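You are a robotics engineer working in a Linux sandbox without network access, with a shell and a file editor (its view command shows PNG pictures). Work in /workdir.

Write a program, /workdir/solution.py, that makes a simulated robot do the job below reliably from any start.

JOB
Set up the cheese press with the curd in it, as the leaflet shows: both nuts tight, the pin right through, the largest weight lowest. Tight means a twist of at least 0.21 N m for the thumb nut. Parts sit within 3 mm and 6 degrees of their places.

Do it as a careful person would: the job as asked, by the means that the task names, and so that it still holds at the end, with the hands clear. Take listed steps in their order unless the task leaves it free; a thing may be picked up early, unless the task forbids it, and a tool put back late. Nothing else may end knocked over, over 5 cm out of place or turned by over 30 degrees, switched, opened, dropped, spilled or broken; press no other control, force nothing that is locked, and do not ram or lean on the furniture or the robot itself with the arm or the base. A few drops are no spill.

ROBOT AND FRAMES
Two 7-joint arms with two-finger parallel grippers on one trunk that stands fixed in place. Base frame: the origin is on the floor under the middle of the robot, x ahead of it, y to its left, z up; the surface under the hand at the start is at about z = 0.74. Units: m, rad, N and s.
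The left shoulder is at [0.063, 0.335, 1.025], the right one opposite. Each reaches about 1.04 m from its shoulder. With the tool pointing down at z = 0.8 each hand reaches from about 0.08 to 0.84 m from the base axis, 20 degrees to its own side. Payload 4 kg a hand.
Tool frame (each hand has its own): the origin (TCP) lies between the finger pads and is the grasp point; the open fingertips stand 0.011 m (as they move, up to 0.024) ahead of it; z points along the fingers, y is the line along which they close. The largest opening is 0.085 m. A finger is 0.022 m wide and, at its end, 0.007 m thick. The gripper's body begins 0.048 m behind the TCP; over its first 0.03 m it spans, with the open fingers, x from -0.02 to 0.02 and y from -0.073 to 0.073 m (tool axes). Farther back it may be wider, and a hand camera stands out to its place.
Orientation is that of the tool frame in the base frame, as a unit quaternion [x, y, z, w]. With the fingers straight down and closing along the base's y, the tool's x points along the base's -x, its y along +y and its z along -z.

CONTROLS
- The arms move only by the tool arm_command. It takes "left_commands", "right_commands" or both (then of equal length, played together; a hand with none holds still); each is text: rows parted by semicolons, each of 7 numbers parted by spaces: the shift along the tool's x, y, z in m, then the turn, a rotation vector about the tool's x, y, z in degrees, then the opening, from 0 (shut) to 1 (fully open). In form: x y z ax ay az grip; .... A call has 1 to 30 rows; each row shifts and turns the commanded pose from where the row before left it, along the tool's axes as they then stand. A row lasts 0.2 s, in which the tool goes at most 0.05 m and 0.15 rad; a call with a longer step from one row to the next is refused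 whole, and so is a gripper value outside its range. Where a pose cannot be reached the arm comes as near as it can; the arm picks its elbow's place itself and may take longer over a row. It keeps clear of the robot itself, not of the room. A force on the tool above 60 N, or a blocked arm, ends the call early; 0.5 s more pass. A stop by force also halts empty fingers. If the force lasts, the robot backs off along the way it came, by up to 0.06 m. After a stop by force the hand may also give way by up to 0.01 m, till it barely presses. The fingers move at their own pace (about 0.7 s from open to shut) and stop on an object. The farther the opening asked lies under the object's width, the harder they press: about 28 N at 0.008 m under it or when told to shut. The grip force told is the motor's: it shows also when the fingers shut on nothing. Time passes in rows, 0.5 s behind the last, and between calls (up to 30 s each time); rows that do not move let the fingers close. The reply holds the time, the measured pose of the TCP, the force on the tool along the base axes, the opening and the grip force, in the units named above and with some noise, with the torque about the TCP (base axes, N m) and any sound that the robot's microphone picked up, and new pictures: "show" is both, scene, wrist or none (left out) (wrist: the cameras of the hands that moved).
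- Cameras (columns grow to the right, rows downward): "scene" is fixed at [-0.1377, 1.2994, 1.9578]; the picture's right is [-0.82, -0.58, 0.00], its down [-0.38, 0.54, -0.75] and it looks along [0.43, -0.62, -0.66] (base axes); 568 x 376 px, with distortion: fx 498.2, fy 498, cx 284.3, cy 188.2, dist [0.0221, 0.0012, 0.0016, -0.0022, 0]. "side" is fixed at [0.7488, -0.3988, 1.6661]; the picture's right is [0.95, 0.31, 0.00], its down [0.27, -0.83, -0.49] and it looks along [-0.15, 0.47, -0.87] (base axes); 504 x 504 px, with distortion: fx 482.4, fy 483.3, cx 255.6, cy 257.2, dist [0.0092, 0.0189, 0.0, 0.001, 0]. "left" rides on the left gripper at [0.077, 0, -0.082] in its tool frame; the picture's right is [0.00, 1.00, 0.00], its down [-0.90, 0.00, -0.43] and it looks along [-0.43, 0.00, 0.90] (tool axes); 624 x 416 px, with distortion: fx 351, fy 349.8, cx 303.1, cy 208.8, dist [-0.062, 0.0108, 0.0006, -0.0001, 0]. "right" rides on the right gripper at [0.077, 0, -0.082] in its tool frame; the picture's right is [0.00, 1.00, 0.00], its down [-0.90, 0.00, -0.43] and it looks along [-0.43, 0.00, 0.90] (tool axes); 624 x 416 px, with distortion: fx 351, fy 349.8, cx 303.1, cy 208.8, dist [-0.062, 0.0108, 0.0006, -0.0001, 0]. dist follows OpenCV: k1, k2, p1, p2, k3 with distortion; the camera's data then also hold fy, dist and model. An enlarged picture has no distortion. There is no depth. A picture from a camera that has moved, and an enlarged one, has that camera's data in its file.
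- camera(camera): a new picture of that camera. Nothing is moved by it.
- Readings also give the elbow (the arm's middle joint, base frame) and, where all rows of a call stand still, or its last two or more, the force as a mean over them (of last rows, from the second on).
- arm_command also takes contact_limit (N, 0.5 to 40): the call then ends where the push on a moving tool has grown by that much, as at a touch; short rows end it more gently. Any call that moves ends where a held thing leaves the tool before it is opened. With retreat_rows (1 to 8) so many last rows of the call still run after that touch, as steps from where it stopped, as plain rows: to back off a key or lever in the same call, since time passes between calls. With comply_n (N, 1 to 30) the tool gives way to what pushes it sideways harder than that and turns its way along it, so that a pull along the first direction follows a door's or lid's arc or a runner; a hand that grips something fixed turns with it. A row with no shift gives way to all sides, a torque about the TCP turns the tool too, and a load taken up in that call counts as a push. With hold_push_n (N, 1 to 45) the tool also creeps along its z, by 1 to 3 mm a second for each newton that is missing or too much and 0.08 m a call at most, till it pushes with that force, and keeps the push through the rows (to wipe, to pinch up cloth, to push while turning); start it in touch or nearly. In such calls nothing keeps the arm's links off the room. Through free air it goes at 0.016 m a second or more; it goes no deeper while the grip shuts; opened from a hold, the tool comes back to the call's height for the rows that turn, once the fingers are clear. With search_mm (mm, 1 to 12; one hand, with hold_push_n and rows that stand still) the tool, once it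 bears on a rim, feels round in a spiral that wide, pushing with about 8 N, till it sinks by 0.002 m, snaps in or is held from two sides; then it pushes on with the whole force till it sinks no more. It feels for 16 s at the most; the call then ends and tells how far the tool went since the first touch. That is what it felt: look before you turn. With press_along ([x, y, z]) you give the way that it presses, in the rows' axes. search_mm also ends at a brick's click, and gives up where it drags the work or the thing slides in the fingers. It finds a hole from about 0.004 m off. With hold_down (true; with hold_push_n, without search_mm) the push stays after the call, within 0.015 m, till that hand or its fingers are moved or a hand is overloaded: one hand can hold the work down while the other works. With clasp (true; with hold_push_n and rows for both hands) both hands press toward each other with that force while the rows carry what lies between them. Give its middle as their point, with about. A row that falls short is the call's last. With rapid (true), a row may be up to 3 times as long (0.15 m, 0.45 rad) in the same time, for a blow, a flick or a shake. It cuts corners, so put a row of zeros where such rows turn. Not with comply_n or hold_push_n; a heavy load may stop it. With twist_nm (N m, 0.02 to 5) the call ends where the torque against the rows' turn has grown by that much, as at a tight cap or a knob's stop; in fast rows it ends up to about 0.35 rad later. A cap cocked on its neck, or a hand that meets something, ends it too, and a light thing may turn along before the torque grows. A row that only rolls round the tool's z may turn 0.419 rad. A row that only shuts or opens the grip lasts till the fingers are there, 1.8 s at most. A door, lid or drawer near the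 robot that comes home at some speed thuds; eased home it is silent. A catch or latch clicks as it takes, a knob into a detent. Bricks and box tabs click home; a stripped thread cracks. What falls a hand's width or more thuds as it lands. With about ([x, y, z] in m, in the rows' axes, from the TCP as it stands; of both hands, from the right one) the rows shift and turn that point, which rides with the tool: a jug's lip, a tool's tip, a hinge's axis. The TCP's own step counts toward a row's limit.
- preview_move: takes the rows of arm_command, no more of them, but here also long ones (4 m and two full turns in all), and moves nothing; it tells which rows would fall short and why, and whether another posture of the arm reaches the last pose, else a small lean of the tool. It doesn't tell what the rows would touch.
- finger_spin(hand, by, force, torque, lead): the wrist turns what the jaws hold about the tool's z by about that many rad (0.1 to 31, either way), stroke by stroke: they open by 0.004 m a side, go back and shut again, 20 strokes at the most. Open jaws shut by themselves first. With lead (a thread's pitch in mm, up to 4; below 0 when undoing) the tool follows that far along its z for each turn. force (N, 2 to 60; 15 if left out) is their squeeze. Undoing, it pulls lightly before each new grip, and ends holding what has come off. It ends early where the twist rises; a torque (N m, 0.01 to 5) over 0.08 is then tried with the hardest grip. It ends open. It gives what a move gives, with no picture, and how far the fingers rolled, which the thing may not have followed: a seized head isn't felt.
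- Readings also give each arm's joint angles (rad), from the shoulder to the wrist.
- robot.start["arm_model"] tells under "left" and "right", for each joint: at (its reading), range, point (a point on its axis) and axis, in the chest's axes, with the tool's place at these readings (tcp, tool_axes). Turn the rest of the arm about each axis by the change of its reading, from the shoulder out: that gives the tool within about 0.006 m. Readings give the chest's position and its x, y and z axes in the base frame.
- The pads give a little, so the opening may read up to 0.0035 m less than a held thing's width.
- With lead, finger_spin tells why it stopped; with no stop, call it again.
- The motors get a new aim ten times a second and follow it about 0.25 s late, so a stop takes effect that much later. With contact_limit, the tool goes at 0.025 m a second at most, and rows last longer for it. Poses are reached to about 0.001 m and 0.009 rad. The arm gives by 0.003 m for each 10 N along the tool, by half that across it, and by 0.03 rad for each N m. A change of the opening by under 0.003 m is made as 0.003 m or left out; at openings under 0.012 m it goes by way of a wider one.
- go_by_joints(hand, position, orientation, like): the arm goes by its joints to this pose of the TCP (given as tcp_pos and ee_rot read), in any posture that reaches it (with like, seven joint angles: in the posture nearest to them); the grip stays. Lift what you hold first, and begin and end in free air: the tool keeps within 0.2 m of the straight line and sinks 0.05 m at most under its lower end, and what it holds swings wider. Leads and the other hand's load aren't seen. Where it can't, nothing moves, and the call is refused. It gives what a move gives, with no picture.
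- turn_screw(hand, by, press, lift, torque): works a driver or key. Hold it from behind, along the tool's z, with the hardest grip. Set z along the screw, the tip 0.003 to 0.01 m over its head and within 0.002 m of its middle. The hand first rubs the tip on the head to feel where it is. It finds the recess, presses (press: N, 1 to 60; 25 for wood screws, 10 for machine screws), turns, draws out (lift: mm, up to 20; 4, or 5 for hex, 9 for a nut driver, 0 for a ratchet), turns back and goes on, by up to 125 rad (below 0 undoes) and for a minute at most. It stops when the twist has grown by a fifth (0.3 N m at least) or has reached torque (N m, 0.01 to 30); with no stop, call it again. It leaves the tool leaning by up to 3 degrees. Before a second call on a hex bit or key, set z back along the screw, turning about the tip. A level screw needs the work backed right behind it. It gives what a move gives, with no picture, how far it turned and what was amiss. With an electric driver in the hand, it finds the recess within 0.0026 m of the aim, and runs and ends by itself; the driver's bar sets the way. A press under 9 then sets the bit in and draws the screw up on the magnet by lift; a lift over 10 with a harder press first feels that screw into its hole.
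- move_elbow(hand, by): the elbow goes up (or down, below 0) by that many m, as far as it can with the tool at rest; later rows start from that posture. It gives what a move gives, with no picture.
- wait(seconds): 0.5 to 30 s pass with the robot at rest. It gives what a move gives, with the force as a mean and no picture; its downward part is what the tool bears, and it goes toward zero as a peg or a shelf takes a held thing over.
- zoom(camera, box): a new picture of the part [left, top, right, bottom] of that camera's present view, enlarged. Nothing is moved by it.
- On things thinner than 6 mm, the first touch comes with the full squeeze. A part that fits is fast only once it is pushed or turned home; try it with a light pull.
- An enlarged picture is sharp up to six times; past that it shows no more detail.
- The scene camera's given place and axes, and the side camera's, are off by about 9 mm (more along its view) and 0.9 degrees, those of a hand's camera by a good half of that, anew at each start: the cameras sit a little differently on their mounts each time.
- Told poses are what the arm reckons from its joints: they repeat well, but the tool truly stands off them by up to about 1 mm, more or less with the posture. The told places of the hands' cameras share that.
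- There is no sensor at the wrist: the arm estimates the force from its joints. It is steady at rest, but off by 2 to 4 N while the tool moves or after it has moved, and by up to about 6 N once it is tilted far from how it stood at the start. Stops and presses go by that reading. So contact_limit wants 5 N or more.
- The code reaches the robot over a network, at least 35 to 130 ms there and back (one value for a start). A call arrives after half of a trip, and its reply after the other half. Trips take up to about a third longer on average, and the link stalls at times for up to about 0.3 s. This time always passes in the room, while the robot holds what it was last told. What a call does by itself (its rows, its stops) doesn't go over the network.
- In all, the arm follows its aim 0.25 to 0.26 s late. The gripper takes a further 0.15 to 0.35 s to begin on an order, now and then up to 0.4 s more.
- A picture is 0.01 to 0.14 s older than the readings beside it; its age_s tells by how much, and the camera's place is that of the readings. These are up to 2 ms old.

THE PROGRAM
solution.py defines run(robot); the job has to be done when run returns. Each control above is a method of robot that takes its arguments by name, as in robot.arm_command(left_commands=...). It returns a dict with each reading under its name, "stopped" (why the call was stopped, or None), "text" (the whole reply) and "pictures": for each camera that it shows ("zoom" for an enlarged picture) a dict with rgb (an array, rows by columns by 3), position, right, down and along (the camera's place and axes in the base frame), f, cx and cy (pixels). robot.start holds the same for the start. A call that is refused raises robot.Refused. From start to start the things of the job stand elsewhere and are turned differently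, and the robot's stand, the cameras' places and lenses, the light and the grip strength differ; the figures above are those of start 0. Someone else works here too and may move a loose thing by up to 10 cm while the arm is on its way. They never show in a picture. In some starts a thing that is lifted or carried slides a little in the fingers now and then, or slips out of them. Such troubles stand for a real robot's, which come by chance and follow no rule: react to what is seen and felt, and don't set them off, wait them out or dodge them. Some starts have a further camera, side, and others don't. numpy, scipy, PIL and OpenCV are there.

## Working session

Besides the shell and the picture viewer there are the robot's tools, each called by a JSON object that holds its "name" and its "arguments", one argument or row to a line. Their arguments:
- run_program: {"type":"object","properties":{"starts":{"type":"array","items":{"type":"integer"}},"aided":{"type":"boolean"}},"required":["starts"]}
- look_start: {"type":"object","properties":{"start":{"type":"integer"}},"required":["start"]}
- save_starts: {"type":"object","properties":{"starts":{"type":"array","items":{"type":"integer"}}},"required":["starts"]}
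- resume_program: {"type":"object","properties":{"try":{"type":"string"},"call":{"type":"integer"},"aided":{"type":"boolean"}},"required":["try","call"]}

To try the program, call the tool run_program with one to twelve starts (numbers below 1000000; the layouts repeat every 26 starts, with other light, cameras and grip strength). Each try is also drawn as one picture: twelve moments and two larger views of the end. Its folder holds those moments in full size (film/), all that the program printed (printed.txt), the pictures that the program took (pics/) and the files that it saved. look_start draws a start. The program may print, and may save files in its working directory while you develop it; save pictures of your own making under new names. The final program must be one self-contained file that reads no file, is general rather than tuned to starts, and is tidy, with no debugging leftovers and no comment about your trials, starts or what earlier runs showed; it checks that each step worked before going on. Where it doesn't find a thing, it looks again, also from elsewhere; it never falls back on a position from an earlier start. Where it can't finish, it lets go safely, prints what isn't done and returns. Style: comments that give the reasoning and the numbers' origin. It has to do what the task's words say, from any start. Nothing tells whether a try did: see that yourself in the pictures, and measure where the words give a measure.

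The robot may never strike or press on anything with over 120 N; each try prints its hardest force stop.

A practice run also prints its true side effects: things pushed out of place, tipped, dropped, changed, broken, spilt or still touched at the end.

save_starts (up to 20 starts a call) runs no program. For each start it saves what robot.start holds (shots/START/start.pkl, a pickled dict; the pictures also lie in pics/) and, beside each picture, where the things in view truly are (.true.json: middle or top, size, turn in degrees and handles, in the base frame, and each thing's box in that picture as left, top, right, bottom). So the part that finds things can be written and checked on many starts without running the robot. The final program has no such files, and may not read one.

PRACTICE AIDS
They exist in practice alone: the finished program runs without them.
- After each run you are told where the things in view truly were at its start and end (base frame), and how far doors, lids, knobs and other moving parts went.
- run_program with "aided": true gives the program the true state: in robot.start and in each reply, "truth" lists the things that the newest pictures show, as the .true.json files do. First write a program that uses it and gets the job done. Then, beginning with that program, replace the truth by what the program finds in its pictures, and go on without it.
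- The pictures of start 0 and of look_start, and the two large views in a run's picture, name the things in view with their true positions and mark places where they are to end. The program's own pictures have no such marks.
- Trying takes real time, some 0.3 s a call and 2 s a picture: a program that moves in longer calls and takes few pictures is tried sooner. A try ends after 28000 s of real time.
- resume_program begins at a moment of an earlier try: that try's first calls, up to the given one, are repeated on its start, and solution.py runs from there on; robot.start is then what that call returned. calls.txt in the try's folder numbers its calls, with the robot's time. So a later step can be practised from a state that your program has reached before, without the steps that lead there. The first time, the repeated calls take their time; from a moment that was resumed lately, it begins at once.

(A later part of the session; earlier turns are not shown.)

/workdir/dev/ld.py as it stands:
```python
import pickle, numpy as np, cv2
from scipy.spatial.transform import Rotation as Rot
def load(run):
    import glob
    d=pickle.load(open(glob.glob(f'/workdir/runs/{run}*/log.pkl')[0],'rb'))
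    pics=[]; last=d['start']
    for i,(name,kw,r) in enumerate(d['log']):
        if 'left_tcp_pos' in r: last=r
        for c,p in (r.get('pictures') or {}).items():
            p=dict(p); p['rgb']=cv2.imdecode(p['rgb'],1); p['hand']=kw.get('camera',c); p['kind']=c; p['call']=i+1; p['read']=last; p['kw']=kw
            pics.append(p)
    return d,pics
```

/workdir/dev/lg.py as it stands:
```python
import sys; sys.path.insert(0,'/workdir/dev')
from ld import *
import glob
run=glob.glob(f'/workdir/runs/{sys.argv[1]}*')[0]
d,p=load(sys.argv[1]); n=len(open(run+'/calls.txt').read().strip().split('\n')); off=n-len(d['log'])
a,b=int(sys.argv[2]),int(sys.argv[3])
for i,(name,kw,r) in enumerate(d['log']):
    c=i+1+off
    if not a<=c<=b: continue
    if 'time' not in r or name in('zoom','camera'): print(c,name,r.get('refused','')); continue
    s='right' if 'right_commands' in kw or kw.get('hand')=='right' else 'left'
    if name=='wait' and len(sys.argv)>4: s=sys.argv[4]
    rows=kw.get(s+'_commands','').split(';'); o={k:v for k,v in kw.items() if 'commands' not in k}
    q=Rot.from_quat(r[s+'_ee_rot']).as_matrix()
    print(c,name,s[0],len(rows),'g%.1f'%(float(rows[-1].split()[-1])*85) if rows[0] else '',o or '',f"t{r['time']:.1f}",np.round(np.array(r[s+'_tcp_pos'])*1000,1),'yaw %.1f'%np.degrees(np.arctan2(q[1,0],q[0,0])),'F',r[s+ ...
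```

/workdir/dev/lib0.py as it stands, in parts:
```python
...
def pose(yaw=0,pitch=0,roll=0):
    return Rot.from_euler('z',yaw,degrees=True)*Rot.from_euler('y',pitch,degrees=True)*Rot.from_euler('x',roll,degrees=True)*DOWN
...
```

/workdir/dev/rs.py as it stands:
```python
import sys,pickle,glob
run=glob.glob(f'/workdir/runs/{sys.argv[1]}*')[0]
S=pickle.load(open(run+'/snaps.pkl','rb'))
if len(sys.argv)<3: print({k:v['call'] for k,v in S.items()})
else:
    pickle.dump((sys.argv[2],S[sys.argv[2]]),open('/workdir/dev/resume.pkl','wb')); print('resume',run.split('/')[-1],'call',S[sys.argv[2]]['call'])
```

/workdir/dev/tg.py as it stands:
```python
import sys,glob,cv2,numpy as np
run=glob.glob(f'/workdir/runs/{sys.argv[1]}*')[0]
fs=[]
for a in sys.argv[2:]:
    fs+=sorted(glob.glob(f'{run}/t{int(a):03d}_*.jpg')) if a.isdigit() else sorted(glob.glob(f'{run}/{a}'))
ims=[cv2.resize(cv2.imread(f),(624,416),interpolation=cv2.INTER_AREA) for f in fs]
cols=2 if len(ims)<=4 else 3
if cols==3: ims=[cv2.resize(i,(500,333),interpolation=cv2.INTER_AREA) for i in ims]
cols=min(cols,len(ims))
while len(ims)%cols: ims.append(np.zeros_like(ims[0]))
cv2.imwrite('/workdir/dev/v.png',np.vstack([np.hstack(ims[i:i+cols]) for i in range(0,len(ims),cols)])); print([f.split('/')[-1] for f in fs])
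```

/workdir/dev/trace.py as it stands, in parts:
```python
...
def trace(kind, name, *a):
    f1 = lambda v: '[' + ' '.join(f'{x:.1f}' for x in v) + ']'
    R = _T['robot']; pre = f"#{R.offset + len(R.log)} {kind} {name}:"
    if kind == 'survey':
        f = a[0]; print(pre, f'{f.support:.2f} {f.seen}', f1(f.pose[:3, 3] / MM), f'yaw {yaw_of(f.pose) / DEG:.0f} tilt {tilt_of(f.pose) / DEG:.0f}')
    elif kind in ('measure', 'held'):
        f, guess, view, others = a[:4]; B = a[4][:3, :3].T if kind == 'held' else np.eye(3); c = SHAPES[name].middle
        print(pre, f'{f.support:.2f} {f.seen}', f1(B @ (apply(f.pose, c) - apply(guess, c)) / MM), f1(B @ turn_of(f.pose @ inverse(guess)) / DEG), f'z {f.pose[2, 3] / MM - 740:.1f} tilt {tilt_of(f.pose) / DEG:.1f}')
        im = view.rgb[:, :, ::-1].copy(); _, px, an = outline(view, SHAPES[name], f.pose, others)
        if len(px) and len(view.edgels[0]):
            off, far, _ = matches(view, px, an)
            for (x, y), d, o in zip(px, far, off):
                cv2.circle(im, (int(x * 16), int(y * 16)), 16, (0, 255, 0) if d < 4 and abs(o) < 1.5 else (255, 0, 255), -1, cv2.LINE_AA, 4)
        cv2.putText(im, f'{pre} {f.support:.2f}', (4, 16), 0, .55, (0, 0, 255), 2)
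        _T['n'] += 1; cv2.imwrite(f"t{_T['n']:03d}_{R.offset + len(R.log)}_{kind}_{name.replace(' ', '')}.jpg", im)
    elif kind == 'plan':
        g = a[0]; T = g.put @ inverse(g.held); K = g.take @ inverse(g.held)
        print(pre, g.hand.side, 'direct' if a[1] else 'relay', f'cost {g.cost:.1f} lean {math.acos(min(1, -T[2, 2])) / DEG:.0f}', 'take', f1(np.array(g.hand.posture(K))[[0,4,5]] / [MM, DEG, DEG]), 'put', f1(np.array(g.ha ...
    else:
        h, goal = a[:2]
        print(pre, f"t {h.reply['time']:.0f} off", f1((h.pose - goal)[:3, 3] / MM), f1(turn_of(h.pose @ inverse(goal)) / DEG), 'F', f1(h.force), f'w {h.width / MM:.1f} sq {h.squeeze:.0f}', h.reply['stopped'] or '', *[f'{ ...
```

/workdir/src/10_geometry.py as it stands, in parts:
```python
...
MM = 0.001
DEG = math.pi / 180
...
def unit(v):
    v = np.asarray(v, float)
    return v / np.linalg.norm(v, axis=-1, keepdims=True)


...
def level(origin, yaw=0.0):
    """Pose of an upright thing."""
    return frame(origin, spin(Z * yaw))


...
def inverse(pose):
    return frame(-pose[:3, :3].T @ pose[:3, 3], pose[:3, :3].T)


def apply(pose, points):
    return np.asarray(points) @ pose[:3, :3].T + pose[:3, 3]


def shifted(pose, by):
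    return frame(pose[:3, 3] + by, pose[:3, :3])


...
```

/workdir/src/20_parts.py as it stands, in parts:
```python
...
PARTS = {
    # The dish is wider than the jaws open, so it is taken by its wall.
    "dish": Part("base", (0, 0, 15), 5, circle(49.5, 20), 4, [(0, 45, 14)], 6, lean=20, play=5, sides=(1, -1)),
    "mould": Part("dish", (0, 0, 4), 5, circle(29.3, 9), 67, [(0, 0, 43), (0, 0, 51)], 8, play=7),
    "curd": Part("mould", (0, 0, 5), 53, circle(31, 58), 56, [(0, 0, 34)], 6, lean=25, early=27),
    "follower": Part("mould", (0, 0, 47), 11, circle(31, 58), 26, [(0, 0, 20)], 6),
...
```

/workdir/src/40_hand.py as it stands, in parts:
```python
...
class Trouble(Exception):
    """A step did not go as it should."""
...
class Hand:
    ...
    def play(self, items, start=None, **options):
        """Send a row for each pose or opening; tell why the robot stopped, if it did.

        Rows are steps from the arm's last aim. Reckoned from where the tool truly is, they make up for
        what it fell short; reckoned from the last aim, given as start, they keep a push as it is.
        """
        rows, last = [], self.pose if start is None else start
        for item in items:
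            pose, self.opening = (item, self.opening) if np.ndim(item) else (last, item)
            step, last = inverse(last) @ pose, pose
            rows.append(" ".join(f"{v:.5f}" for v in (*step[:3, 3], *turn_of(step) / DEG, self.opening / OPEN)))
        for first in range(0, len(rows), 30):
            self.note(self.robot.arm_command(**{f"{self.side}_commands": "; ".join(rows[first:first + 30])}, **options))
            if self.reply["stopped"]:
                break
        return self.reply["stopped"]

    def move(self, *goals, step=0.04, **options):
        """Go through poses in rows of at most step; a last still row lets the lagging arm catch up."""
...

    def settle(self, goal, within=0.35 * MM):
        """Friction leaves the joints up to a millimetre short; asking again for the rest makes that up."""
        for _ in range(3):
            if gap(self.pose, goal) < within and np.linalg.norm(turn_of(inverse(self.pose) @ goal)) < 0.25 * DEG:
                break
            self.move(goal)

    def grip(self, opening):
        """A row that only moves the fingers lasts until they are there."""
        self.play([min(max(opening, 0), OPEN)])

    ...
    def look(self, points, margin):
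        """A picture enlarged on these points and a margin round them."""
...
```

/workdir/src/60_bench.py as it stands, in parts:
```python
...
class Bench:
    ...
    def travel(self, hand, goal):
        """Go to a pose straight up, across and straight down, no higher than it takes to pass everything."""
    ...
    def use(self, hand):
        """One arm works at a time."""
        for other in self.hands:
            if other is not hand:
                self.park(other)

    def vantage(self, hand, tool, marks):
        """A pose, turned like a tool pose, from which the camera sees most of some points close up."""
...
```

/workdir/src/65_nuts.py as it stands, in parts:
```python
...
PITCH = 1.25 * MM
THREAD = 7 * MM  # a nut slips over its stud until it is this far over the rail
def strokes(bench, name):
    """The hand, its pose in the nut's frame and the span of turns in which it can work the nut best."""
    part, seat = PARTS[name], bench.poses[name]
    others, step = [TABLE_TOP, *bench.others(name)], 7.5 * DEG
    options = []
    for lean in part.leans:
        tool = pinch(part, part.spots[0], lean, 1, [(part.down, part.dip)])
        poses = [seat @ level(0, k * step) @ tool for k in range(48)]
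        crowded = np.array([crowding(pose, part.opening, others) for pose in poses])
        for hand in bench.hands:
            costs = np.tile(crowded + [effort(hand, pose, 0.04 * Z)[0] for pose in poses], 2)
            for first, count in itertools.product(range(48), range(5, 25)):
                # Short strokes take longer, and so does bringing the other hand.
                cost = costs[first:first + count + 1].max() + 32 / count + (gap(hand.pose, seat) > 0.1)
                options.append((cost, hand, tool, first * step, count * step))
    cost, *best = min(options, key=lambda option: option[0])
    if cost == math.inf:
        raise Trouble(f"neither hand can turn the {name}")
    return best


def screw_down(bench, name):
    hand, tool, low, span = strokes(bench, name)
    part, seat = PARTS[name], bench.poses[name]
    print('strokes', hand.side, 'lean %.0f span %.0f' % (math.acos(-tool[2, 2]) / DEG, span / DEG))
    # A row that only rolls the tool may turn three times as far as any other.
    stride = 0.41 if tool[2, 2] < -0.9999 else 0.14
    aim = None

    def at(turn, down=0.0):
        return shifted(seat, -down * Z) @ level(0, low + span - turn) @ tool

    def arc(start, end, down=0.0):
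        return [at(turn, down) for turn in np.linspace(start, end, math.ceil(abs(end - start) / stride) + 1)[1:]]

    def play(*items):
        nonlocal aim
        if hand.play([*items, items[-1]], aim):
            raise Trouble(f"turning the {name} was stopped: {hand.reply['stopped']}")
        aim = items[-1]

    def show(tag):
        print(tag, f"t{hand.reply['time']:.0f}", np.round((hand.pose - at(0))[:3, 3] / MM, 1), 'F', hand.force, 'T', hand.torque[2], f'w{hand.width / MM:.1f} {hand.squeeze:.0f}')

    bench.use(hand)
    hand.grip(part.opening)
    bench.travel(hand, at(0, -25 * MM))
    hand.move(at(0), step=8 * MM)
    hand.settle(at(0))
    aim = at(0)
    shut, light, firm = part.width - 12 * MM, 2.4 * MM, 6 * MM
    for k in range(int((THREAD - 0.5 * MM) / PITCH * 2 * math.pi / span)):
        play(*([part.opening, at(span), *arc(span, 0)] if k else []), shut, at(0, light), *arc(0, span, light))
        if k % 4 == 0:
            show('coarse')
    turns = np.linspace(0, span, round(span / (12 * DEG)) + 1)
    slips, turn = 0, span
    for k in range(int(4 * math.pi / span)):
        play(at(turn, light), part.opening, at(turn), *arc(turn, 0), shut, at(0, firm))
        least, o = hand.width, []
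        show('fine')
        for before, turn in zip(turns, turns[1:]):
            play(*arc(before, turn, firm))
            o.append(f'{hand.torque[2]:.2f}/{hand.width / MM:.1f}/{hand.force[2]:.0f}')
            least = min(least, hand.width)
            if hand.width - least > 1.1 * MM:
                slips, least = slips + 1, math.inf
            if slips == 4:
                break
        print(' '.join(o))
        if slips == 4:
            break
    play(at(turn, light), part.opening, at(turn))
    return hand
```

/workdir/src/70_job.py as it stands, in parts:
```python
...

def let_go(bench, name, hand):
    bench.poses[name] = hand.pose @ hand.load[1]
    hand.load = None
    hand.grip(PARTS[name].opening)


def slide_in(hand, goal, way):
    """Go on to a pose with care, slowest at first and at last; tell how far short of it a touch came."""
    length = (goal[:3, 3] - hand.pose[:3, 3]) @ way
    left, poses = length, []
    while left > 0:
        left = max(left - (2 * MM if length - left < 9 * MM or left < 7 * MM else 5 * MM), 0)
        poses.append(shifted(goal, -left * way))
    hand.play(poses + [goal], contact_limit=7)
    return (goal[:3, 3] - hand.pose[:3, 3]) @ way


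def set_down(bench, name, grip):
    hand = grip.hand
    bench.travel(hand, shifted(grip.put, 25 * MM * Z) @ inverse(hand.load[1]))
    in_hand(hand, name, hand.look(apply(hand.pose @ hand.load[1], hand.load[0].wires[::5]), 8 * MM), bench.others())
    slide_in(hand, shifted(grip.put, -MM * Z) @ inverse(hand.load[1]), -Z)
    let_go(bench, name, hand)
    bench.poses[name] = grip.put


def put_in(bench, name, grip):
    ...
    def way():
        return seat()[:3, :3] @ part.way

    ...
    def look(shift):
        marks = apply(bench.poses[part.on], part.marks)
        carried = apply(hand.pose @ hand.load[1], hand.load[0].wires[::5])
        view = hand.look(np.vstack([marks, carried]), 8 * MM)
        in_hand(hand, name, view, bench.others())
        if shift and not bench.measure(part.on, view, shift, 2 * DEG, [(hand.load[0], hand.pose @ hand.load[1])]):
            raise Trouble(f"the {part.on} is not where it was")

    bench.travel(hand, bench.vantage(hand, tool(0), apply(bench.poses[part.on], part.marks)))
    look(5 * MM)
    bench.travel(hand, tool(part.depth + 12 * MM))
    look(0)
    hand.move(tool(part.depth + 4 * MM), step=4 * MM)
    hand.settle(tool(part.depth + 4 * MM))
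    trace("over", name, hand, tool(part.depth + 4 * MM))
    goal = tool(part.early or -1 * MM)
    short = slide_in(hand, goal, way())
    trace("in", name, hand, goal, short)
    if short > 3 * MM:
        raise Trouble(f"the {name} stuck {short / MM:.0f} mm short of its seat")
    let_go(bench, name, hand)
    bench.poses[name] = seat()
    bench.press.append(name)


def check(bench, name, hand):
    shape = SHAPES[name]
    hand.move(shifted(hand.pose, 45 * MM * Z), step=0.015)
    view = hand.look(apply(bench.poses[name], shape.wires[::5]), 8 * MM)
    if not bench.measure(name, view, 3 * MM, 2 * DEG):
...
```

```bash
cd /workdir; head -70 runs/029_start19/printed.txt | cut -c1-300; ls runs/029_start19/t*.jpg; python dev/rs.py 029; python dev/lg.py 029 365 372
```

```text
#156 in first nut: t 253 off [-0.4 -0.2 1.1] [-0.1 0.1 0.2] F [0.1 -1.4 2.0] w 27.7 sq 22 stopped in row 8 (left hand): the force on the tool changed by as much as was asked; the commanded pose now lies on the row's line, as far along as the tool got 1.1
strokes left lean 8 span 75
coarse t266 [-1.1 -0.7 -0.5] F [-2.  -2.2  5.8] T 0.13 w27.7 22
coarse t295 [-0.7 -0.5 -0.9] F [0.3 0.  4.8] T 0.14 w26.1 21
coarse t323 [-1.3 -1.1 -1.2] F [-1.4 -1.5  4.1] T 0.07 w27.7 22
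coarse t352 [-1.6 -1.2 -1.1] F [-0.5  0.8  4.8] T 0.24 w27.7 22
coarse t381 [-2.1 -2.3 -1. ] F [-1.6 -0.1  5.2] T 0.11 w26.1 21
coarse t410 [-2.4 -2.5 -1.4] F [-1.8  1.3  5.4] T 0.1 w27.7 22
fine t437 [ 0.4 -2.4 -0.8] F [-0.5  1.3  7.4] T -0.04 w27.7 22
0.10/27.7/8 0.13/27.7/8 0.13/27.7/9 0.16/27.3/8 0.20/26.9/8 0.12/26.1/7
fine t449 [ 0.5 -2.6 -0.6] F [-1.   2.5  8.9] T 0.14 w27.7 22
0.07/27.7/10 0.19/27.7/10 0.09/27.7/8 0.18/27.7/9 0.11/27.7/11 0.20/27.7/9
fine t461 [ 0.3 -2.6 -0.3] F [-0.4  0.7  8.9] T 0.05 w28.1 21
0.11/28.1/10 0.13/28.1/11 0.12/28.1/10 0.15/27.7/10 0.24/27.7/10 0.20/27.7/10
fine t473 [-0.1 -2.4  0.4] F [-1.1  0.7 12.3] T 0.06 w26.1 22
0.06/26.1/13 0.04/26.1/14 0.07/26.1/12 0.06/26.1/12 0.08/26.1/11 0.09/26.1/12
fine t485 [ 0.5 -3.2 -0.4] F [-0.6  0.7 10.8] T 0.07 w27.7 22
-0.04/27.7/10 0.13/27.7/11 0.08/27.7/9 0.17/27.7/10 0.27/27.7/10 0.20/27.7/9
fine t497 [-0.5 -2.6 -0.3] F [0.  1.2 9.5] T -0.03 w27.7 22
0.00/26.5/9 0.35/25.7/8 0.32/26.5/8 0.41/27.3/8 0.37/28.1/6 0.17/27.3/6
fine t509 [-0.  -3.2 -0.4] F [-0.8 -0.1 10.2] T 0.07 w26.9 22
0.27/28.1/9 0.17/27.7/7 0.08/26.1/6 0.48/27.3/7 0.43/28.1/5 0.24/27.3/5
fine t521 [-0.4 -3.5  0.1] F [-0.7  0.4 11.5] T 0.2 w26.5 22
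0.31/27.7/9
#241 measure first nut: 0.87 310 [-1.3 -1.6 0.0] [0.0 0.0 0.0] z 129.0 tilt 0.0
#241 plan second nut: right direct cost 0.2 lean 0 take [511.0 40.4 23.9] put [662.5 75.8 17.8]
#245 measure second nut: 0.82 323 [-0.8 -1.8 0.0] [0.0 0.0 0.0] z 0.0 tilt 0.0
#247 measure second nut: 0.83 325 [-0.0 0.0 0.0] [0.0 0.0 0.0] z 0.0 tilt 0.0
#251 at second nut: t 545 off [0.3 -0.0 0.0] [0.0 0.0 -0.1] F [0.4 1.0 0.9] w 39.8 sq 0 
#252 shut second nut: t 546 off [0.3 0.1 0.1] [0.0 0.0 -0.1] F [0.5 0.8 1.1] w 26.1 sq 21 
#255 held second nut: 0.80 214 [0.1 -0.1 -0.5] [-0.0 -0.0 -0.0] z 182.9 tilt 0.2
#255 measure base: 0.86 206 [-0.7 -0.0 0.0] [0.0 0.0 0.4] z 0.0 tilt 0.0
#257 held second nut: 0.79 215 [-0.1 0.0 0.1] [-0.1 0.1 0.0] z 157.4 tilt 0.2
#261 over second nut: t 556 off [-0.4 -0.1 0.1] [-0.2 -0.2 0.1] F [1.8 1.0 0.0] w 26.1 sq 22 
#262 in second nut: t 558 off [0.1 -0.2 1.8] [0.1 0.1 -0.5] F [2.2 1.0 1.4] w 26.1 sq 21 stopped in row 8 (right hand): the force on the tool changed by as much as was asked; the commanded pose now lies on the row's line, as far along as the tool got 1.8
strokes right lean 0 span 180
coarse t575 [ 0.6 -0.2 -0.3] F [1.1 0.3 5.2] T 0.01 w26.1 21
coarse t606 [ 0.3  0.1 -0.3] F [ 0.  -0.8  3.9] T -0.09 w25.7 22
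coarse t637 [ 0.6 -0.4 -0.5] F [-0.5 -2.   2.9] T -0.08 w25.7 22
fine t650 [ 0.1  0.2 -0.2] F [ 0.2 -1.2  9.5] T -0.02 w26.1 22
-0.05/26.1/9 -0.11/26.1/8 -0.04/26.1/8 -0.10/26.1/7 -0.11/26.1/7 -0.14/26.1/8 -0.05/26.1/6 -0.07/26.1/8 -0.06/26.1/8 -0.06/26.1/7 0.05/26.1/8 0.01/26.1/8 0.03/26.1/8 -0.09/26.1/8 -0.08/26.1/6
fine t670 [ 0.4  0.  -0.2] F [ 0.5 -0.6  9. ] T -0.03 w26.1 22
-0.05/26.1/10 -0.08/26.1/10 -0.12/26.1/8 -0.12/26.1/9 -0.05/26.1/10 -0.12/26.1/9 -0.02/26.1/8 -0.17/26.1/8 -0.03/26.1/9 -0.17/25.7/8 -0.08/26.1/9 -0.09/26.1/8 -0.11/26.1/8 -0.04/26.1/9 0.21/26.1/9
fine t691 [0.2 0.3 0.9] F [ 0.1 -0.5  8.5] T 0.06 w26.1 22
0.09/26.9/9 0.03/28.1/6 0.04/27.7/4 -0.11/26.1/5 0.21/26.9/4 0.06/27.7/4 0.08/27.7/5 -0.04/26.9/4 0.24/26.5/5 0.18/27.7/6 0.17/27.7/5 -0.06/26.9/6 0.22/26.5/5 0.22/27.7/5
#329 measure second nut: 0.84 312 [0.1 0.8 0.0] [0.0 0.0 0.0] z 129.0 tilt 0.0
#329 plan plunger: left direct cost 0.3 lean 8 take [677.4 63.7 -6.9] put [572.8 55.5 -11.7]
#333 measure plunger: 0.96 205 [0.9 -0.5 0.0] [0.0 0.0 0.0] z 0.0 tilt 0.0
#335 measure plunger: 0.92 243 [-0.2 -0.1 0.0] [0.0 0.0 0.0] z 0.0 tilt 0.0
#339 at plunger: t 724 off [-0.2 -0.4 0.5] [0.4 -0.2 0.2] F [0.0 -0.8 0.3] w 40.2 sq 0 
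#340 shut plunger: t 725 off [-0.2 -0.4 0.3] [0.4 -0.2 0.2] F [0.1 -0.8 0.2] w 23.8 sq 22 
#343 held plunger: 0.71 180 [0.2 0.1 -0.6] [0.7 -0.4 0.0] z 125.3 tilt 0.4
#343 measure rail: 0.91 249 [1.4 -0.9 0.0] [0.0 0.0 -0.7] z 115.0 tilt 0.0
#345 held plunger: 0.80 190 [-0.1 0.0 0.4] [-0.0 0.1 -0.0] z 141.6 tilt 0.1
#348 over plunger: t 735 off [0.2 -0.1 -0.1] [-0.2 0.1 -0.0] F [0.4 -0.5 0.6] w 23.8 sq 22 
#349 in plunger: t 738 off [-0.1 0.3 0.2] [-0.2 0.1 -0.0] F [-0.5 -0.5 3.9] w 23.8 sq 22  0.2
#352 measure plunger: 0.92 209 [0.1 -0.2 0.0] [0.0 0.0 0.0] z 94.0 tilt 0.0
#352 plan arm: left direct cost 0.0 lean 0 take [472.6 35.5 -116.9] put [600.4 68.7 -110.5]
#355 measure arm: 0.79 327 [1.5 0.1 0.0] [0.0 0.0 -0.3] z 0.0 tilt 0.0
#357 measure arm: 0.87 361 [-0.7 -0.7 0.0] [0.0 0.0 -0.0] z 0.0 tilt 0.0
#361 at arm: t 756 off [0.0 -0.0 0.2] [0.1 -0.2 -0.1] F [-0.3 -0.7 1.0] w 27.7 sq 0 
#362 shut arm: t 757 off [0.2 -0.0 0.2] [-0.2 0.2 0.0] F [0.1 -0.8 0.7] w 12.1 sq 22 
#365 held arm: 0.73 204 [0.1 -0.3 -2.9] [-2.0 -0.7 0.0] z 217.3 tilt 2.1
#365 measure rail: 0.89 388 [-0.1 0.6 0.0] [0.0 0.0 0.2] z 115.0 tilt 0.0
#367 held arm: 0.82 204 [-0.0 -0.2 0.7] [0.2 -0.2 -0.0] z 190.5 tilt 0.4
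#371 over arm: t 768 off [-0.2 -0.2 0.4] [-0.1 -0.3 -0.5] F [0.0 -0.3 -0.6] w 12.1 sq 22 
#372 in arm: t 771 off [0.2 0.2 14.1] [0.1 0.1 0.3] F [0.4 -0.5 2.4] w 12.1 sq 22 stopped in row 8 (left hand): the force on the tool changed by as much as was asked; the commanded pose now lies on the row's line, as far along as the tool got 14.1
TROUBLE the arm stuck 14 mm short of its seat
runs/029_start19/t001_241_measure_firstnut.jpg
runs/029_start19/t002_245_measure_secondnut.jpg
runs/029_start19/t003_247_measure_secondnut.jpg
runs/029_start19/t004_255_held_secondnut.jpg
runs/029_start19/t005_255_measure_base.jpg
runs/029_start19/t006_257_held_secondnut.jpg
runs/029_start19/t007_329_measure_secondnut.jpg
runs/029_start19/t008_333_measure_plunger.jpg
runs/029_start19/t009_335_measure_plunger.jpg
runs/029_start19/t010_343_held_plunger.jpg
runs/029_start19/t011_343_measure_rail.jpg
runs/029_start19/t012_345_held_plunger.jpg
runs/029_start19/t013_352_measure_plunger.jpg
runs/029_start19/t014_355_measure_arm.jpg
runs/029_start19/t015_357_measure_arm.jpg
runs/029_start19/t016_365_held_arm.jpg
runs/029_start19/t017_365_measure_rail.jpg
runs/029_start19/t018_367_held_arm.jpg
{'second nut': 241, 'screw second nut': 263, 'plunger': 329, 'arm': 352}
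365 zoom 
366 arm_command l 5 g0.0  t764.1 [589.3 138.7 956.9] yaw 90.8 F [0.3, -0.5, 0.9] T [0.09, 0.0, 0.2] w12.1 22.0  
367 zoom 
368 arm_command l 3 g0.0  t765.6 [589.7 138.8 950.8] yaw 90.8 F [0.2, -0.7, 0.7] T [0.07, -0.04, 0.15] w12.1 22.3  
369 arm_command l 2 g0.0  t766.6 [589.9 138.4 949.3] yaw 90.8 F [-0.1, 0.1, 0.3] T [0.03, -0.04, 0.22] w12.1 21.5  
370 arm_command l 2 g0.0  t767.5 [589.6 138.6 950.5] yaw 91.0 F [0.1, 0.7, -0.3] T [-0.01, -0.02, 0.13] w12.1 21.7  
371 arm_command l 2 g0.0  t768.5 [589.4 138.4 950.7] yaw 90.3 F [0.0, -0.3, -0.6] T [0.1, -0.06, 0.2] w12.1 21.8  
372 arm_command l 12 g0.0 {'contact_limit': 7} t770.7 [589.8 138.8 935.4] yaw 91.1 F [0.4, -0.5, 2.4] T [-0.15, -0.07, 0.15] w12.1 22.2 stopped in row 8 (left hand): the force on the tool changed by as much as was asked; the commanded pose now lies on the row's line, as far along as the tool got {'stopped in row 8 (left hand)': "the force on the tool changed by as much as was asked; the commanded pose now lies on the row's line, as far along as the tool got"}
```

```bash
cd /workdir; python dev/tg.py 029 15 16 17 18; ls runs/029_start19/film
```

```text
['t015_357_measure_arm.jpg', 't016_365_held_arm.jpg', 't017_365_measure_rail.jpg', 't018_367_held_arm.jpg']
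00_250s.png
01_281s.png
02_323s.png
03_344s.png
04_389s.png
05_432s.png
06_479s.png
07_538s.png
08_598s.png
09_637s.png
10_707s.png
11_771s.png
```

View /workdir/dev/v.png

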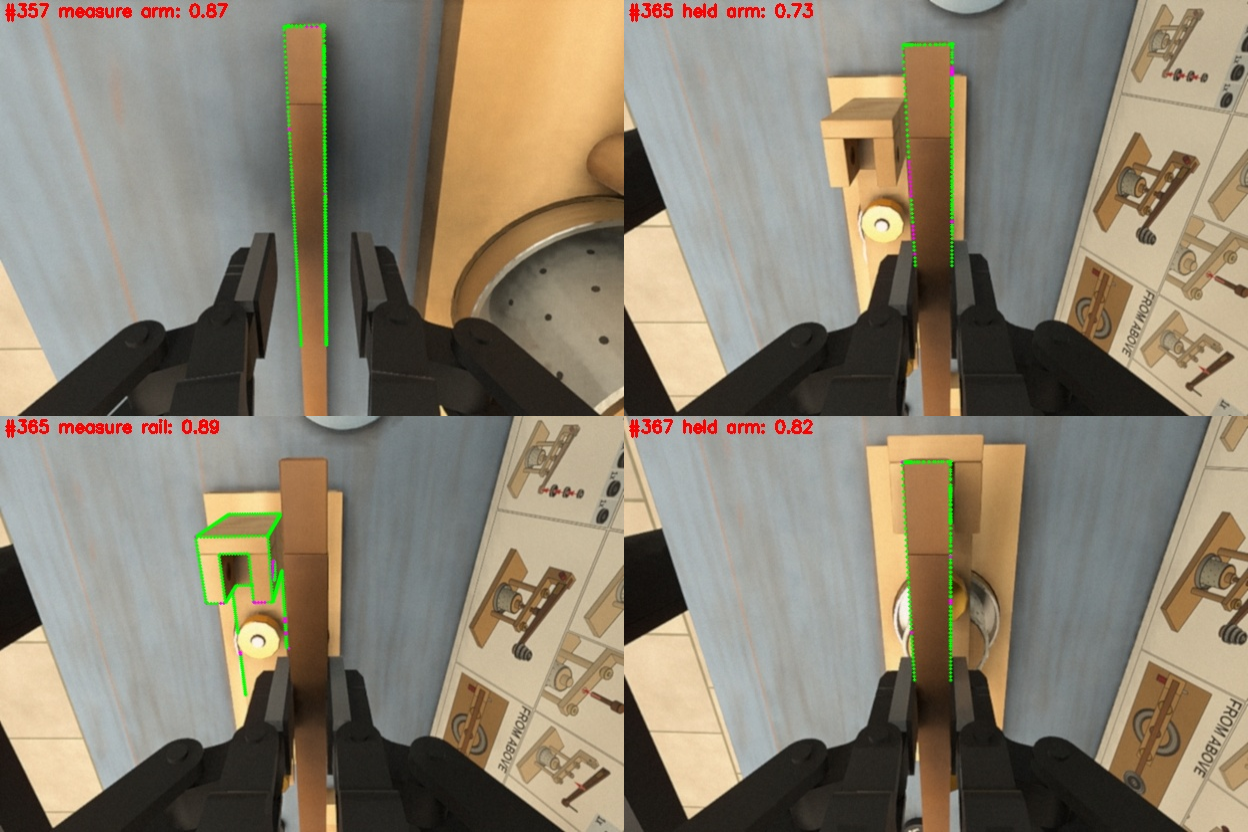

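```bash
cd /workdir; cat > dev/sub.py <<'P'
def sub(f,a,b):
    f='/workdir/'+f; s=open(f).read(); assert s.count(a)==1,(f,a,s.count(a)); open(f,'w').write(s.replace(a,b))
def between(f,a,b,new):
    f='/workdir/'+f; s=open(f).read(); i=s.index(a); j=s.index(b,i) if b else len(s); open(f,'w').write(s[:i]+new+s[j:])
P
python - <<'P'
import sys; sys.path.insert(0,'dev')
from sub import *
sub('src/40_hand.py','f"{v:.5f}"','f"{v:.6f}"')
between('src/40_hand.py','    def settle(','    def grip(','''    def settle(self, goal, within=0.4 * MM, points=((0, 0, 0),)):
        """Friction leaves the joints up to a millimetre short; asking again for the rest makes that up.

        What counts is how far some points of the tool frame stand off across the tool.
        """
        for _ in range(4):
            if np.linalg.norm((apply(inverse(goal) @ self.pose, points) - points)[:, :2], axis=1).max() < within:
                break
            self.move(goal)

''')
between('src/70_job.py','def slide_in(','def set_down(','''def slide_in(hand, goal, way, sway=0 * X):
    """Go on to a pose with care, slowest at first and at last; tell how far short of it a touch came.

    Swaying over the first millimetres finds an opening that has no chamfer.
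    """
    length = (goal[:3, 3] - hand.pose[:3, 3]) @ way
    gone, poses = 0.0, []
    while gone < length:
        swaying = sway.any() and gone < 8 * MM
        gone = min(gone + (0.5 if swaying else 2 if gone < 9 * MM or gone > length - 7 * MM else 5) * MM, length)
        poses.append(shifted(goal, (gone - length) * way + swaying * math.cos(len(poses) * math.pi / 2) * sway))
    hand.play(poses + [goal], contact_limit=7)
    return (goal[:3, 3] - hand.pose[:3, 3]) @ way


''')
between('src/70_job.py','    bench.travel(hand, bench.vantage(hand, tool(0)','    let_go(bench, name, hand)\n    bench.poses[name] = seat()','''    bench.travel(hand, bench.vantage(hand, tool(0), apply(bench.poses[part.on], part.marks)))
    look(5 * MM)
    # The arm has 0.4 mm to the fork's back wall, so it goes in 3 mm before it and is then pushed back.
    aside, sway = (seat()[:3, k] * size * MM * (name == "arm") for k, size in ((0, 3), (1, 1.3)))
    bench.travel(hand, shifted(tool(part.depth + 12 * MM), aside))
    look(0)
    over = shifted(tool(part.depth + 4 * MM), aside)
    hand.move(over, step=4 * MM)
    hand.settle(over, points=apply(hand.load[1] @ inverse(part.seat), part.marks))
    trace("over", name, hand, over)
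    goal = shifted(tool(part.early or -1 * MM), aside)
    short = slide_in(hand, goal, way(), sway)
    trace("in", name, hand, goal, short)
    look(0)
    trace("true", name, hand, tool(0))
    if short > 3 * MM:
        raise Trouble(f"the {name} stuck {short / MM:.0f} mm short of its seat")
    if aside.any():
        slide_in(hand, shifted(hand.pose, -1.3 * aside), -unit(aside))
        trace("back", name, hand, tool(0))
''')
between('src/65_nuts.py','def screw_down(',None,'''def screw_down(bench, name):
    """Turn a nut down in strokes until the pads are forced over its corners."""
    hand, tool, low, span = strokes(bench, name)
    part, seat = PARTS[name], bench.poses[name]
    trace("text", name, hand.side, 'lean %.0f span %.0f' % (math.acos(-tool[2, 2]) / DEG, span / DEG))
    # A row that only rolls the tool may turn three times as far as any other.
    stride = 0.41 if tool[2, 2] < -0.9999 else 0.14
    # A light push makes the thread catch. The firm one, about 9 N, keeps the loose base from turning along.
    shut, light, firm = part.width - 12 * MM, 2.4 * MM, 6 * MM

    def at(turn, down=0.0):
        return shifted(seat, -down * Z) @ level(0, low + span - turn) @ tool

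    def arc(start, end, down=0.0):
        return [at(turn, down) for turn in np.linspace(start, end, math.ceil(abs(end - start) / stride) + 1)[1:]]

    def play(start, *items):
        if hand.play([*items, items[-1]], start):
            raise Trouble(f"turning the {name} was stopped: {hand.reply['stopped']}")

    bench.use(hand)
    hand.grip(part.opening)
    bench.travel(hand, at(0, -25 * MM))
    hand.move(at(0), step=8 * MM)
    for _ in range(int((THREAD - 0.3 * MM) / PITCH * 2 * math.pi / span)):
        play(None, at(0), shut, at(0, light), *arc(0, span, light), part.opening, at(span), *arc(span, 0))
    # The head has eight flats, so the jaws widen by 2 mm every 45 degrees once it stands fast.
    turns = np.linspace(0, span, round(span / (12 * DEG)) + 1)
    slips, twists = 0, []
    for _ in range(int(5 * math.pi / span)):
        play(None, at(0), shut, at(0, firm))
        widths, o = [hand.width], []
        for before, turn in zip(turns, turns[1:]):
            play(at(before, firm), *arc(before, turn, firm))
            o.append(f'{hand.torque[2]:.2f}/{hand.width / MM:.1f}/{hand.force[2]:.0f}')
            twists.append(hand.torque[2])
            widths.append(hand.width)
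            if hand.width - min(widths) > 1.1 * MM:
                slips, widths = slips + 1, [hand.width]
            if slips == 3:
                break
        trace("text", name, *o)
        play(at(turn, firm), at(turn, light), part.opening, at(turn), *arc(turn, 0))
        if slips == 3:
            break
    return hand
''')
sub('src/65_nuts.py','+ 32 / count + (gap','+ 32 / count + bool(lean) + (gap')
sub('dev/trace.py',"    if kind == 'survey':","    if kind == 'text': print(pre, *a)\n    elif kind == 'survey':")
sub('dev/trace.py',"h.reply['stopped'] or ''","(h.reply['stopped'] or '')[:18]")
P
dev/b; python dev/rs.py 029 arm
```

```text
1588 solution.py
resume 029_start19 call 352
```

{"name": "resume_program", "arguments": {
  "try": "029_start19",
  "call": 352
}}

```text
start 19: the program crashed; ended at 773 s after 20 calls; force stops 0; side effects: none; picture: runs/030_start19/film.png
truly, at the start (base frame, m): cheese press base middle [0.591, 0.068, 0.812], turned -89.0 degrees; whey dish middle [0.43, 0.298, 0.749], turned -109.0 degrees; cheese mould middle [0.508, 0.432, 0.769], turned -152.0 degrees; round of curd middle [0.646, 0.33, 0.766], turned -88.0 degrees; wooden follower middle [0.725, 0.497, 0.754], turned 39.0 degrees; head rail middle [0.421, 0.078, 0.772], turned -86.0 degrees; press plunger middle [0.722, 0.068, 0.771], turned 133.0 degrees; press arm middle [0.48, 0.047, 0.769], turned -90.0 degrees; pivot pin middle [0.723, -0.26, 0.747], turned 88.0 degrees; large iron weight middle [0.594, -0.369, 0.746], turned -68.0 degrees; middle iron weight middle [0.558, -0.239, 0.746], turned -150.0 degrees; small iron weight middle [0.469, -0.288, 0.746], turned 111.0 degrees; thumb nut middle [0.359, 0.079, 0.747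], turned -35.0 degrees; thumb nut middle [0.571, -0.131, 0.747], turned -126.0 degrees; curd saucer middle [0.646, 0.33, 0.747], turned -88.0 degrees; pin holder middle [0.652, -0.21, 0.753], turned -90.0 degrees
truly, at the end (base frame, m): cheese press base middle [0.59, 0.067, 0.812], turned -89.0 degrees; whey dish middle [0.59, 0.086, 0.764], turned -123.0 degrees; cheese mould middle [0.591, 0.086, 0.788], turned 164.0 degrees; round of curd middle [0.591, 0.086, 0.785], turned -114.0 degrees; wooden follower middle [0.591, 0.086, 0.82], turned -5.0 degrees; head rail middle [0.589, 0.114, 0.887], turned -89.0 degrees; press plunger middle [0.59, 0.086, 0.865], turned 134.0 degrees; press arm middle [0.591, 0.065, 0.924], turned -89.0 degrees; pivot pin middle [0.723, -0.26, 0.747], turned 88.0 degrees; large iron weight middle [0.594, -0.369, 0.746], turned -68.0 degrees; middle iron weight middle [0.558, -0.239, 0.746], turned -150.0 degrees; small iron weight middle [0.469, -0.288, 0.746], turned 111.0 degrees; thumb nut middle [0.591, 0.023, 0.876], turned -76.0 degrees; thumb nut middle [0.589, 0.151, 0.876], turned -114.0 degrees; curd saucer middle [0.646, 0.33, 0.747], turned -88.0 degrees; leaflet middle [0.874, 0.086, 0.873], turned -93.0 degrees
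#352 plan arm: left direct cost 0.0 lean 0 take [472.6 35.5 -116.9] put [600.4 68.7 -110.5]
#355 measure arm: 0.78 316 [2.0 0.2 0.0] [0.0 0.0 -0.4] z 0.0 tilt 0.0
#357 measure arm: 0.81 240 [-1.5 -1.3 0.0] [0.0 0.0 0.0] z 0.0 tilt 0.0
#358 at arm: t 753 off [-0.3 -0.1 0.3] [0.1 -0.2 -0.1] F [0.0 0.0 1.8] w 27.7 sq 0 
#359 shut arm: t 754 off [-0.3 0.0 0.3] [0.1 -0.2 0.1] F [-0.1 0.0 1.9] w 12.1 sq 21 
#362 held arm: 0.69 154 [1.2 -0.1 -1.1] [-0.1 -0.1 0.0] z 216.3 tilt 0.1
#362 measure rail: 0.89 383 [0.1 0.5 0.0] [0.0 0.0 0.4] z 115.0 tilt 0.0
#364 held arm: 0.76 148 [3.0 0.0 2.1] [0.9 1.1 0.0] z 192.7 tilt 1.5
#366 over arm: t 764 off [-0.1 -0.0 -0.1] [-0.3 -0.0 0.1] F [-1.2 -0.8 1.0] w 12.1 sq 21 
#367 in arm: t 769 off [0.2 -0.6 1.1] [0.4 0.2 0.1] F [-0.1 -1.0 3.8] w 12.1 sq 22  1.1
#368 held arm: 0.82 174 [3.4 -0.2 3.2] [-2.5 2.3 -0.1] z 159.0 tilt 3.6
#368 true arm: t 769 off [-0.1 -0.3 -0.6] [2.8 -2.2 0.3] F [-0.1 -1.0 3.8] w 12.1 sq 22 
#369 back arm: t 770 off [-0.1 4.8 -0.9] [2.6 -2.2 0.3] F [0.4 -1.8 0.7] w 12.1 sq 21 
#372 measure arm: 0.86 230 [0.5 -0.1 0.0] [0.0 0.0 -0.2] z 156.0 tilt 0.0
Traceback (most recent call last):
  File "solution.py", line 1574, in run
    assemble(bench, name)
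    ~~~~~~~~^^^^^^^^^^^^^
  File "solution.py", line 1468, in assemble
    grip, direct = plan(bench, name)
                   ~~~~^^^^^^^^^^^^^
  File "solution.py", line 1288, in plan
    start, goals = bench.poses[name], alike(name, seat_of(bench, name))
                   ~~~~~~~~~~~^^^^^^
KeyError: 'pin'
```

```bash
cd /workdir; python dev/tg.py 030 2 3 4 5 6 7
```

```text
['t002_357_measure_arm.jpg', 't003_362_held_arm.jpg', 't004_362_measure_rail.jpg', 't005_364_held_arm.jpg', 't006_368_held_arm.jpg', 't007_372_measure_arm.jpg']
```

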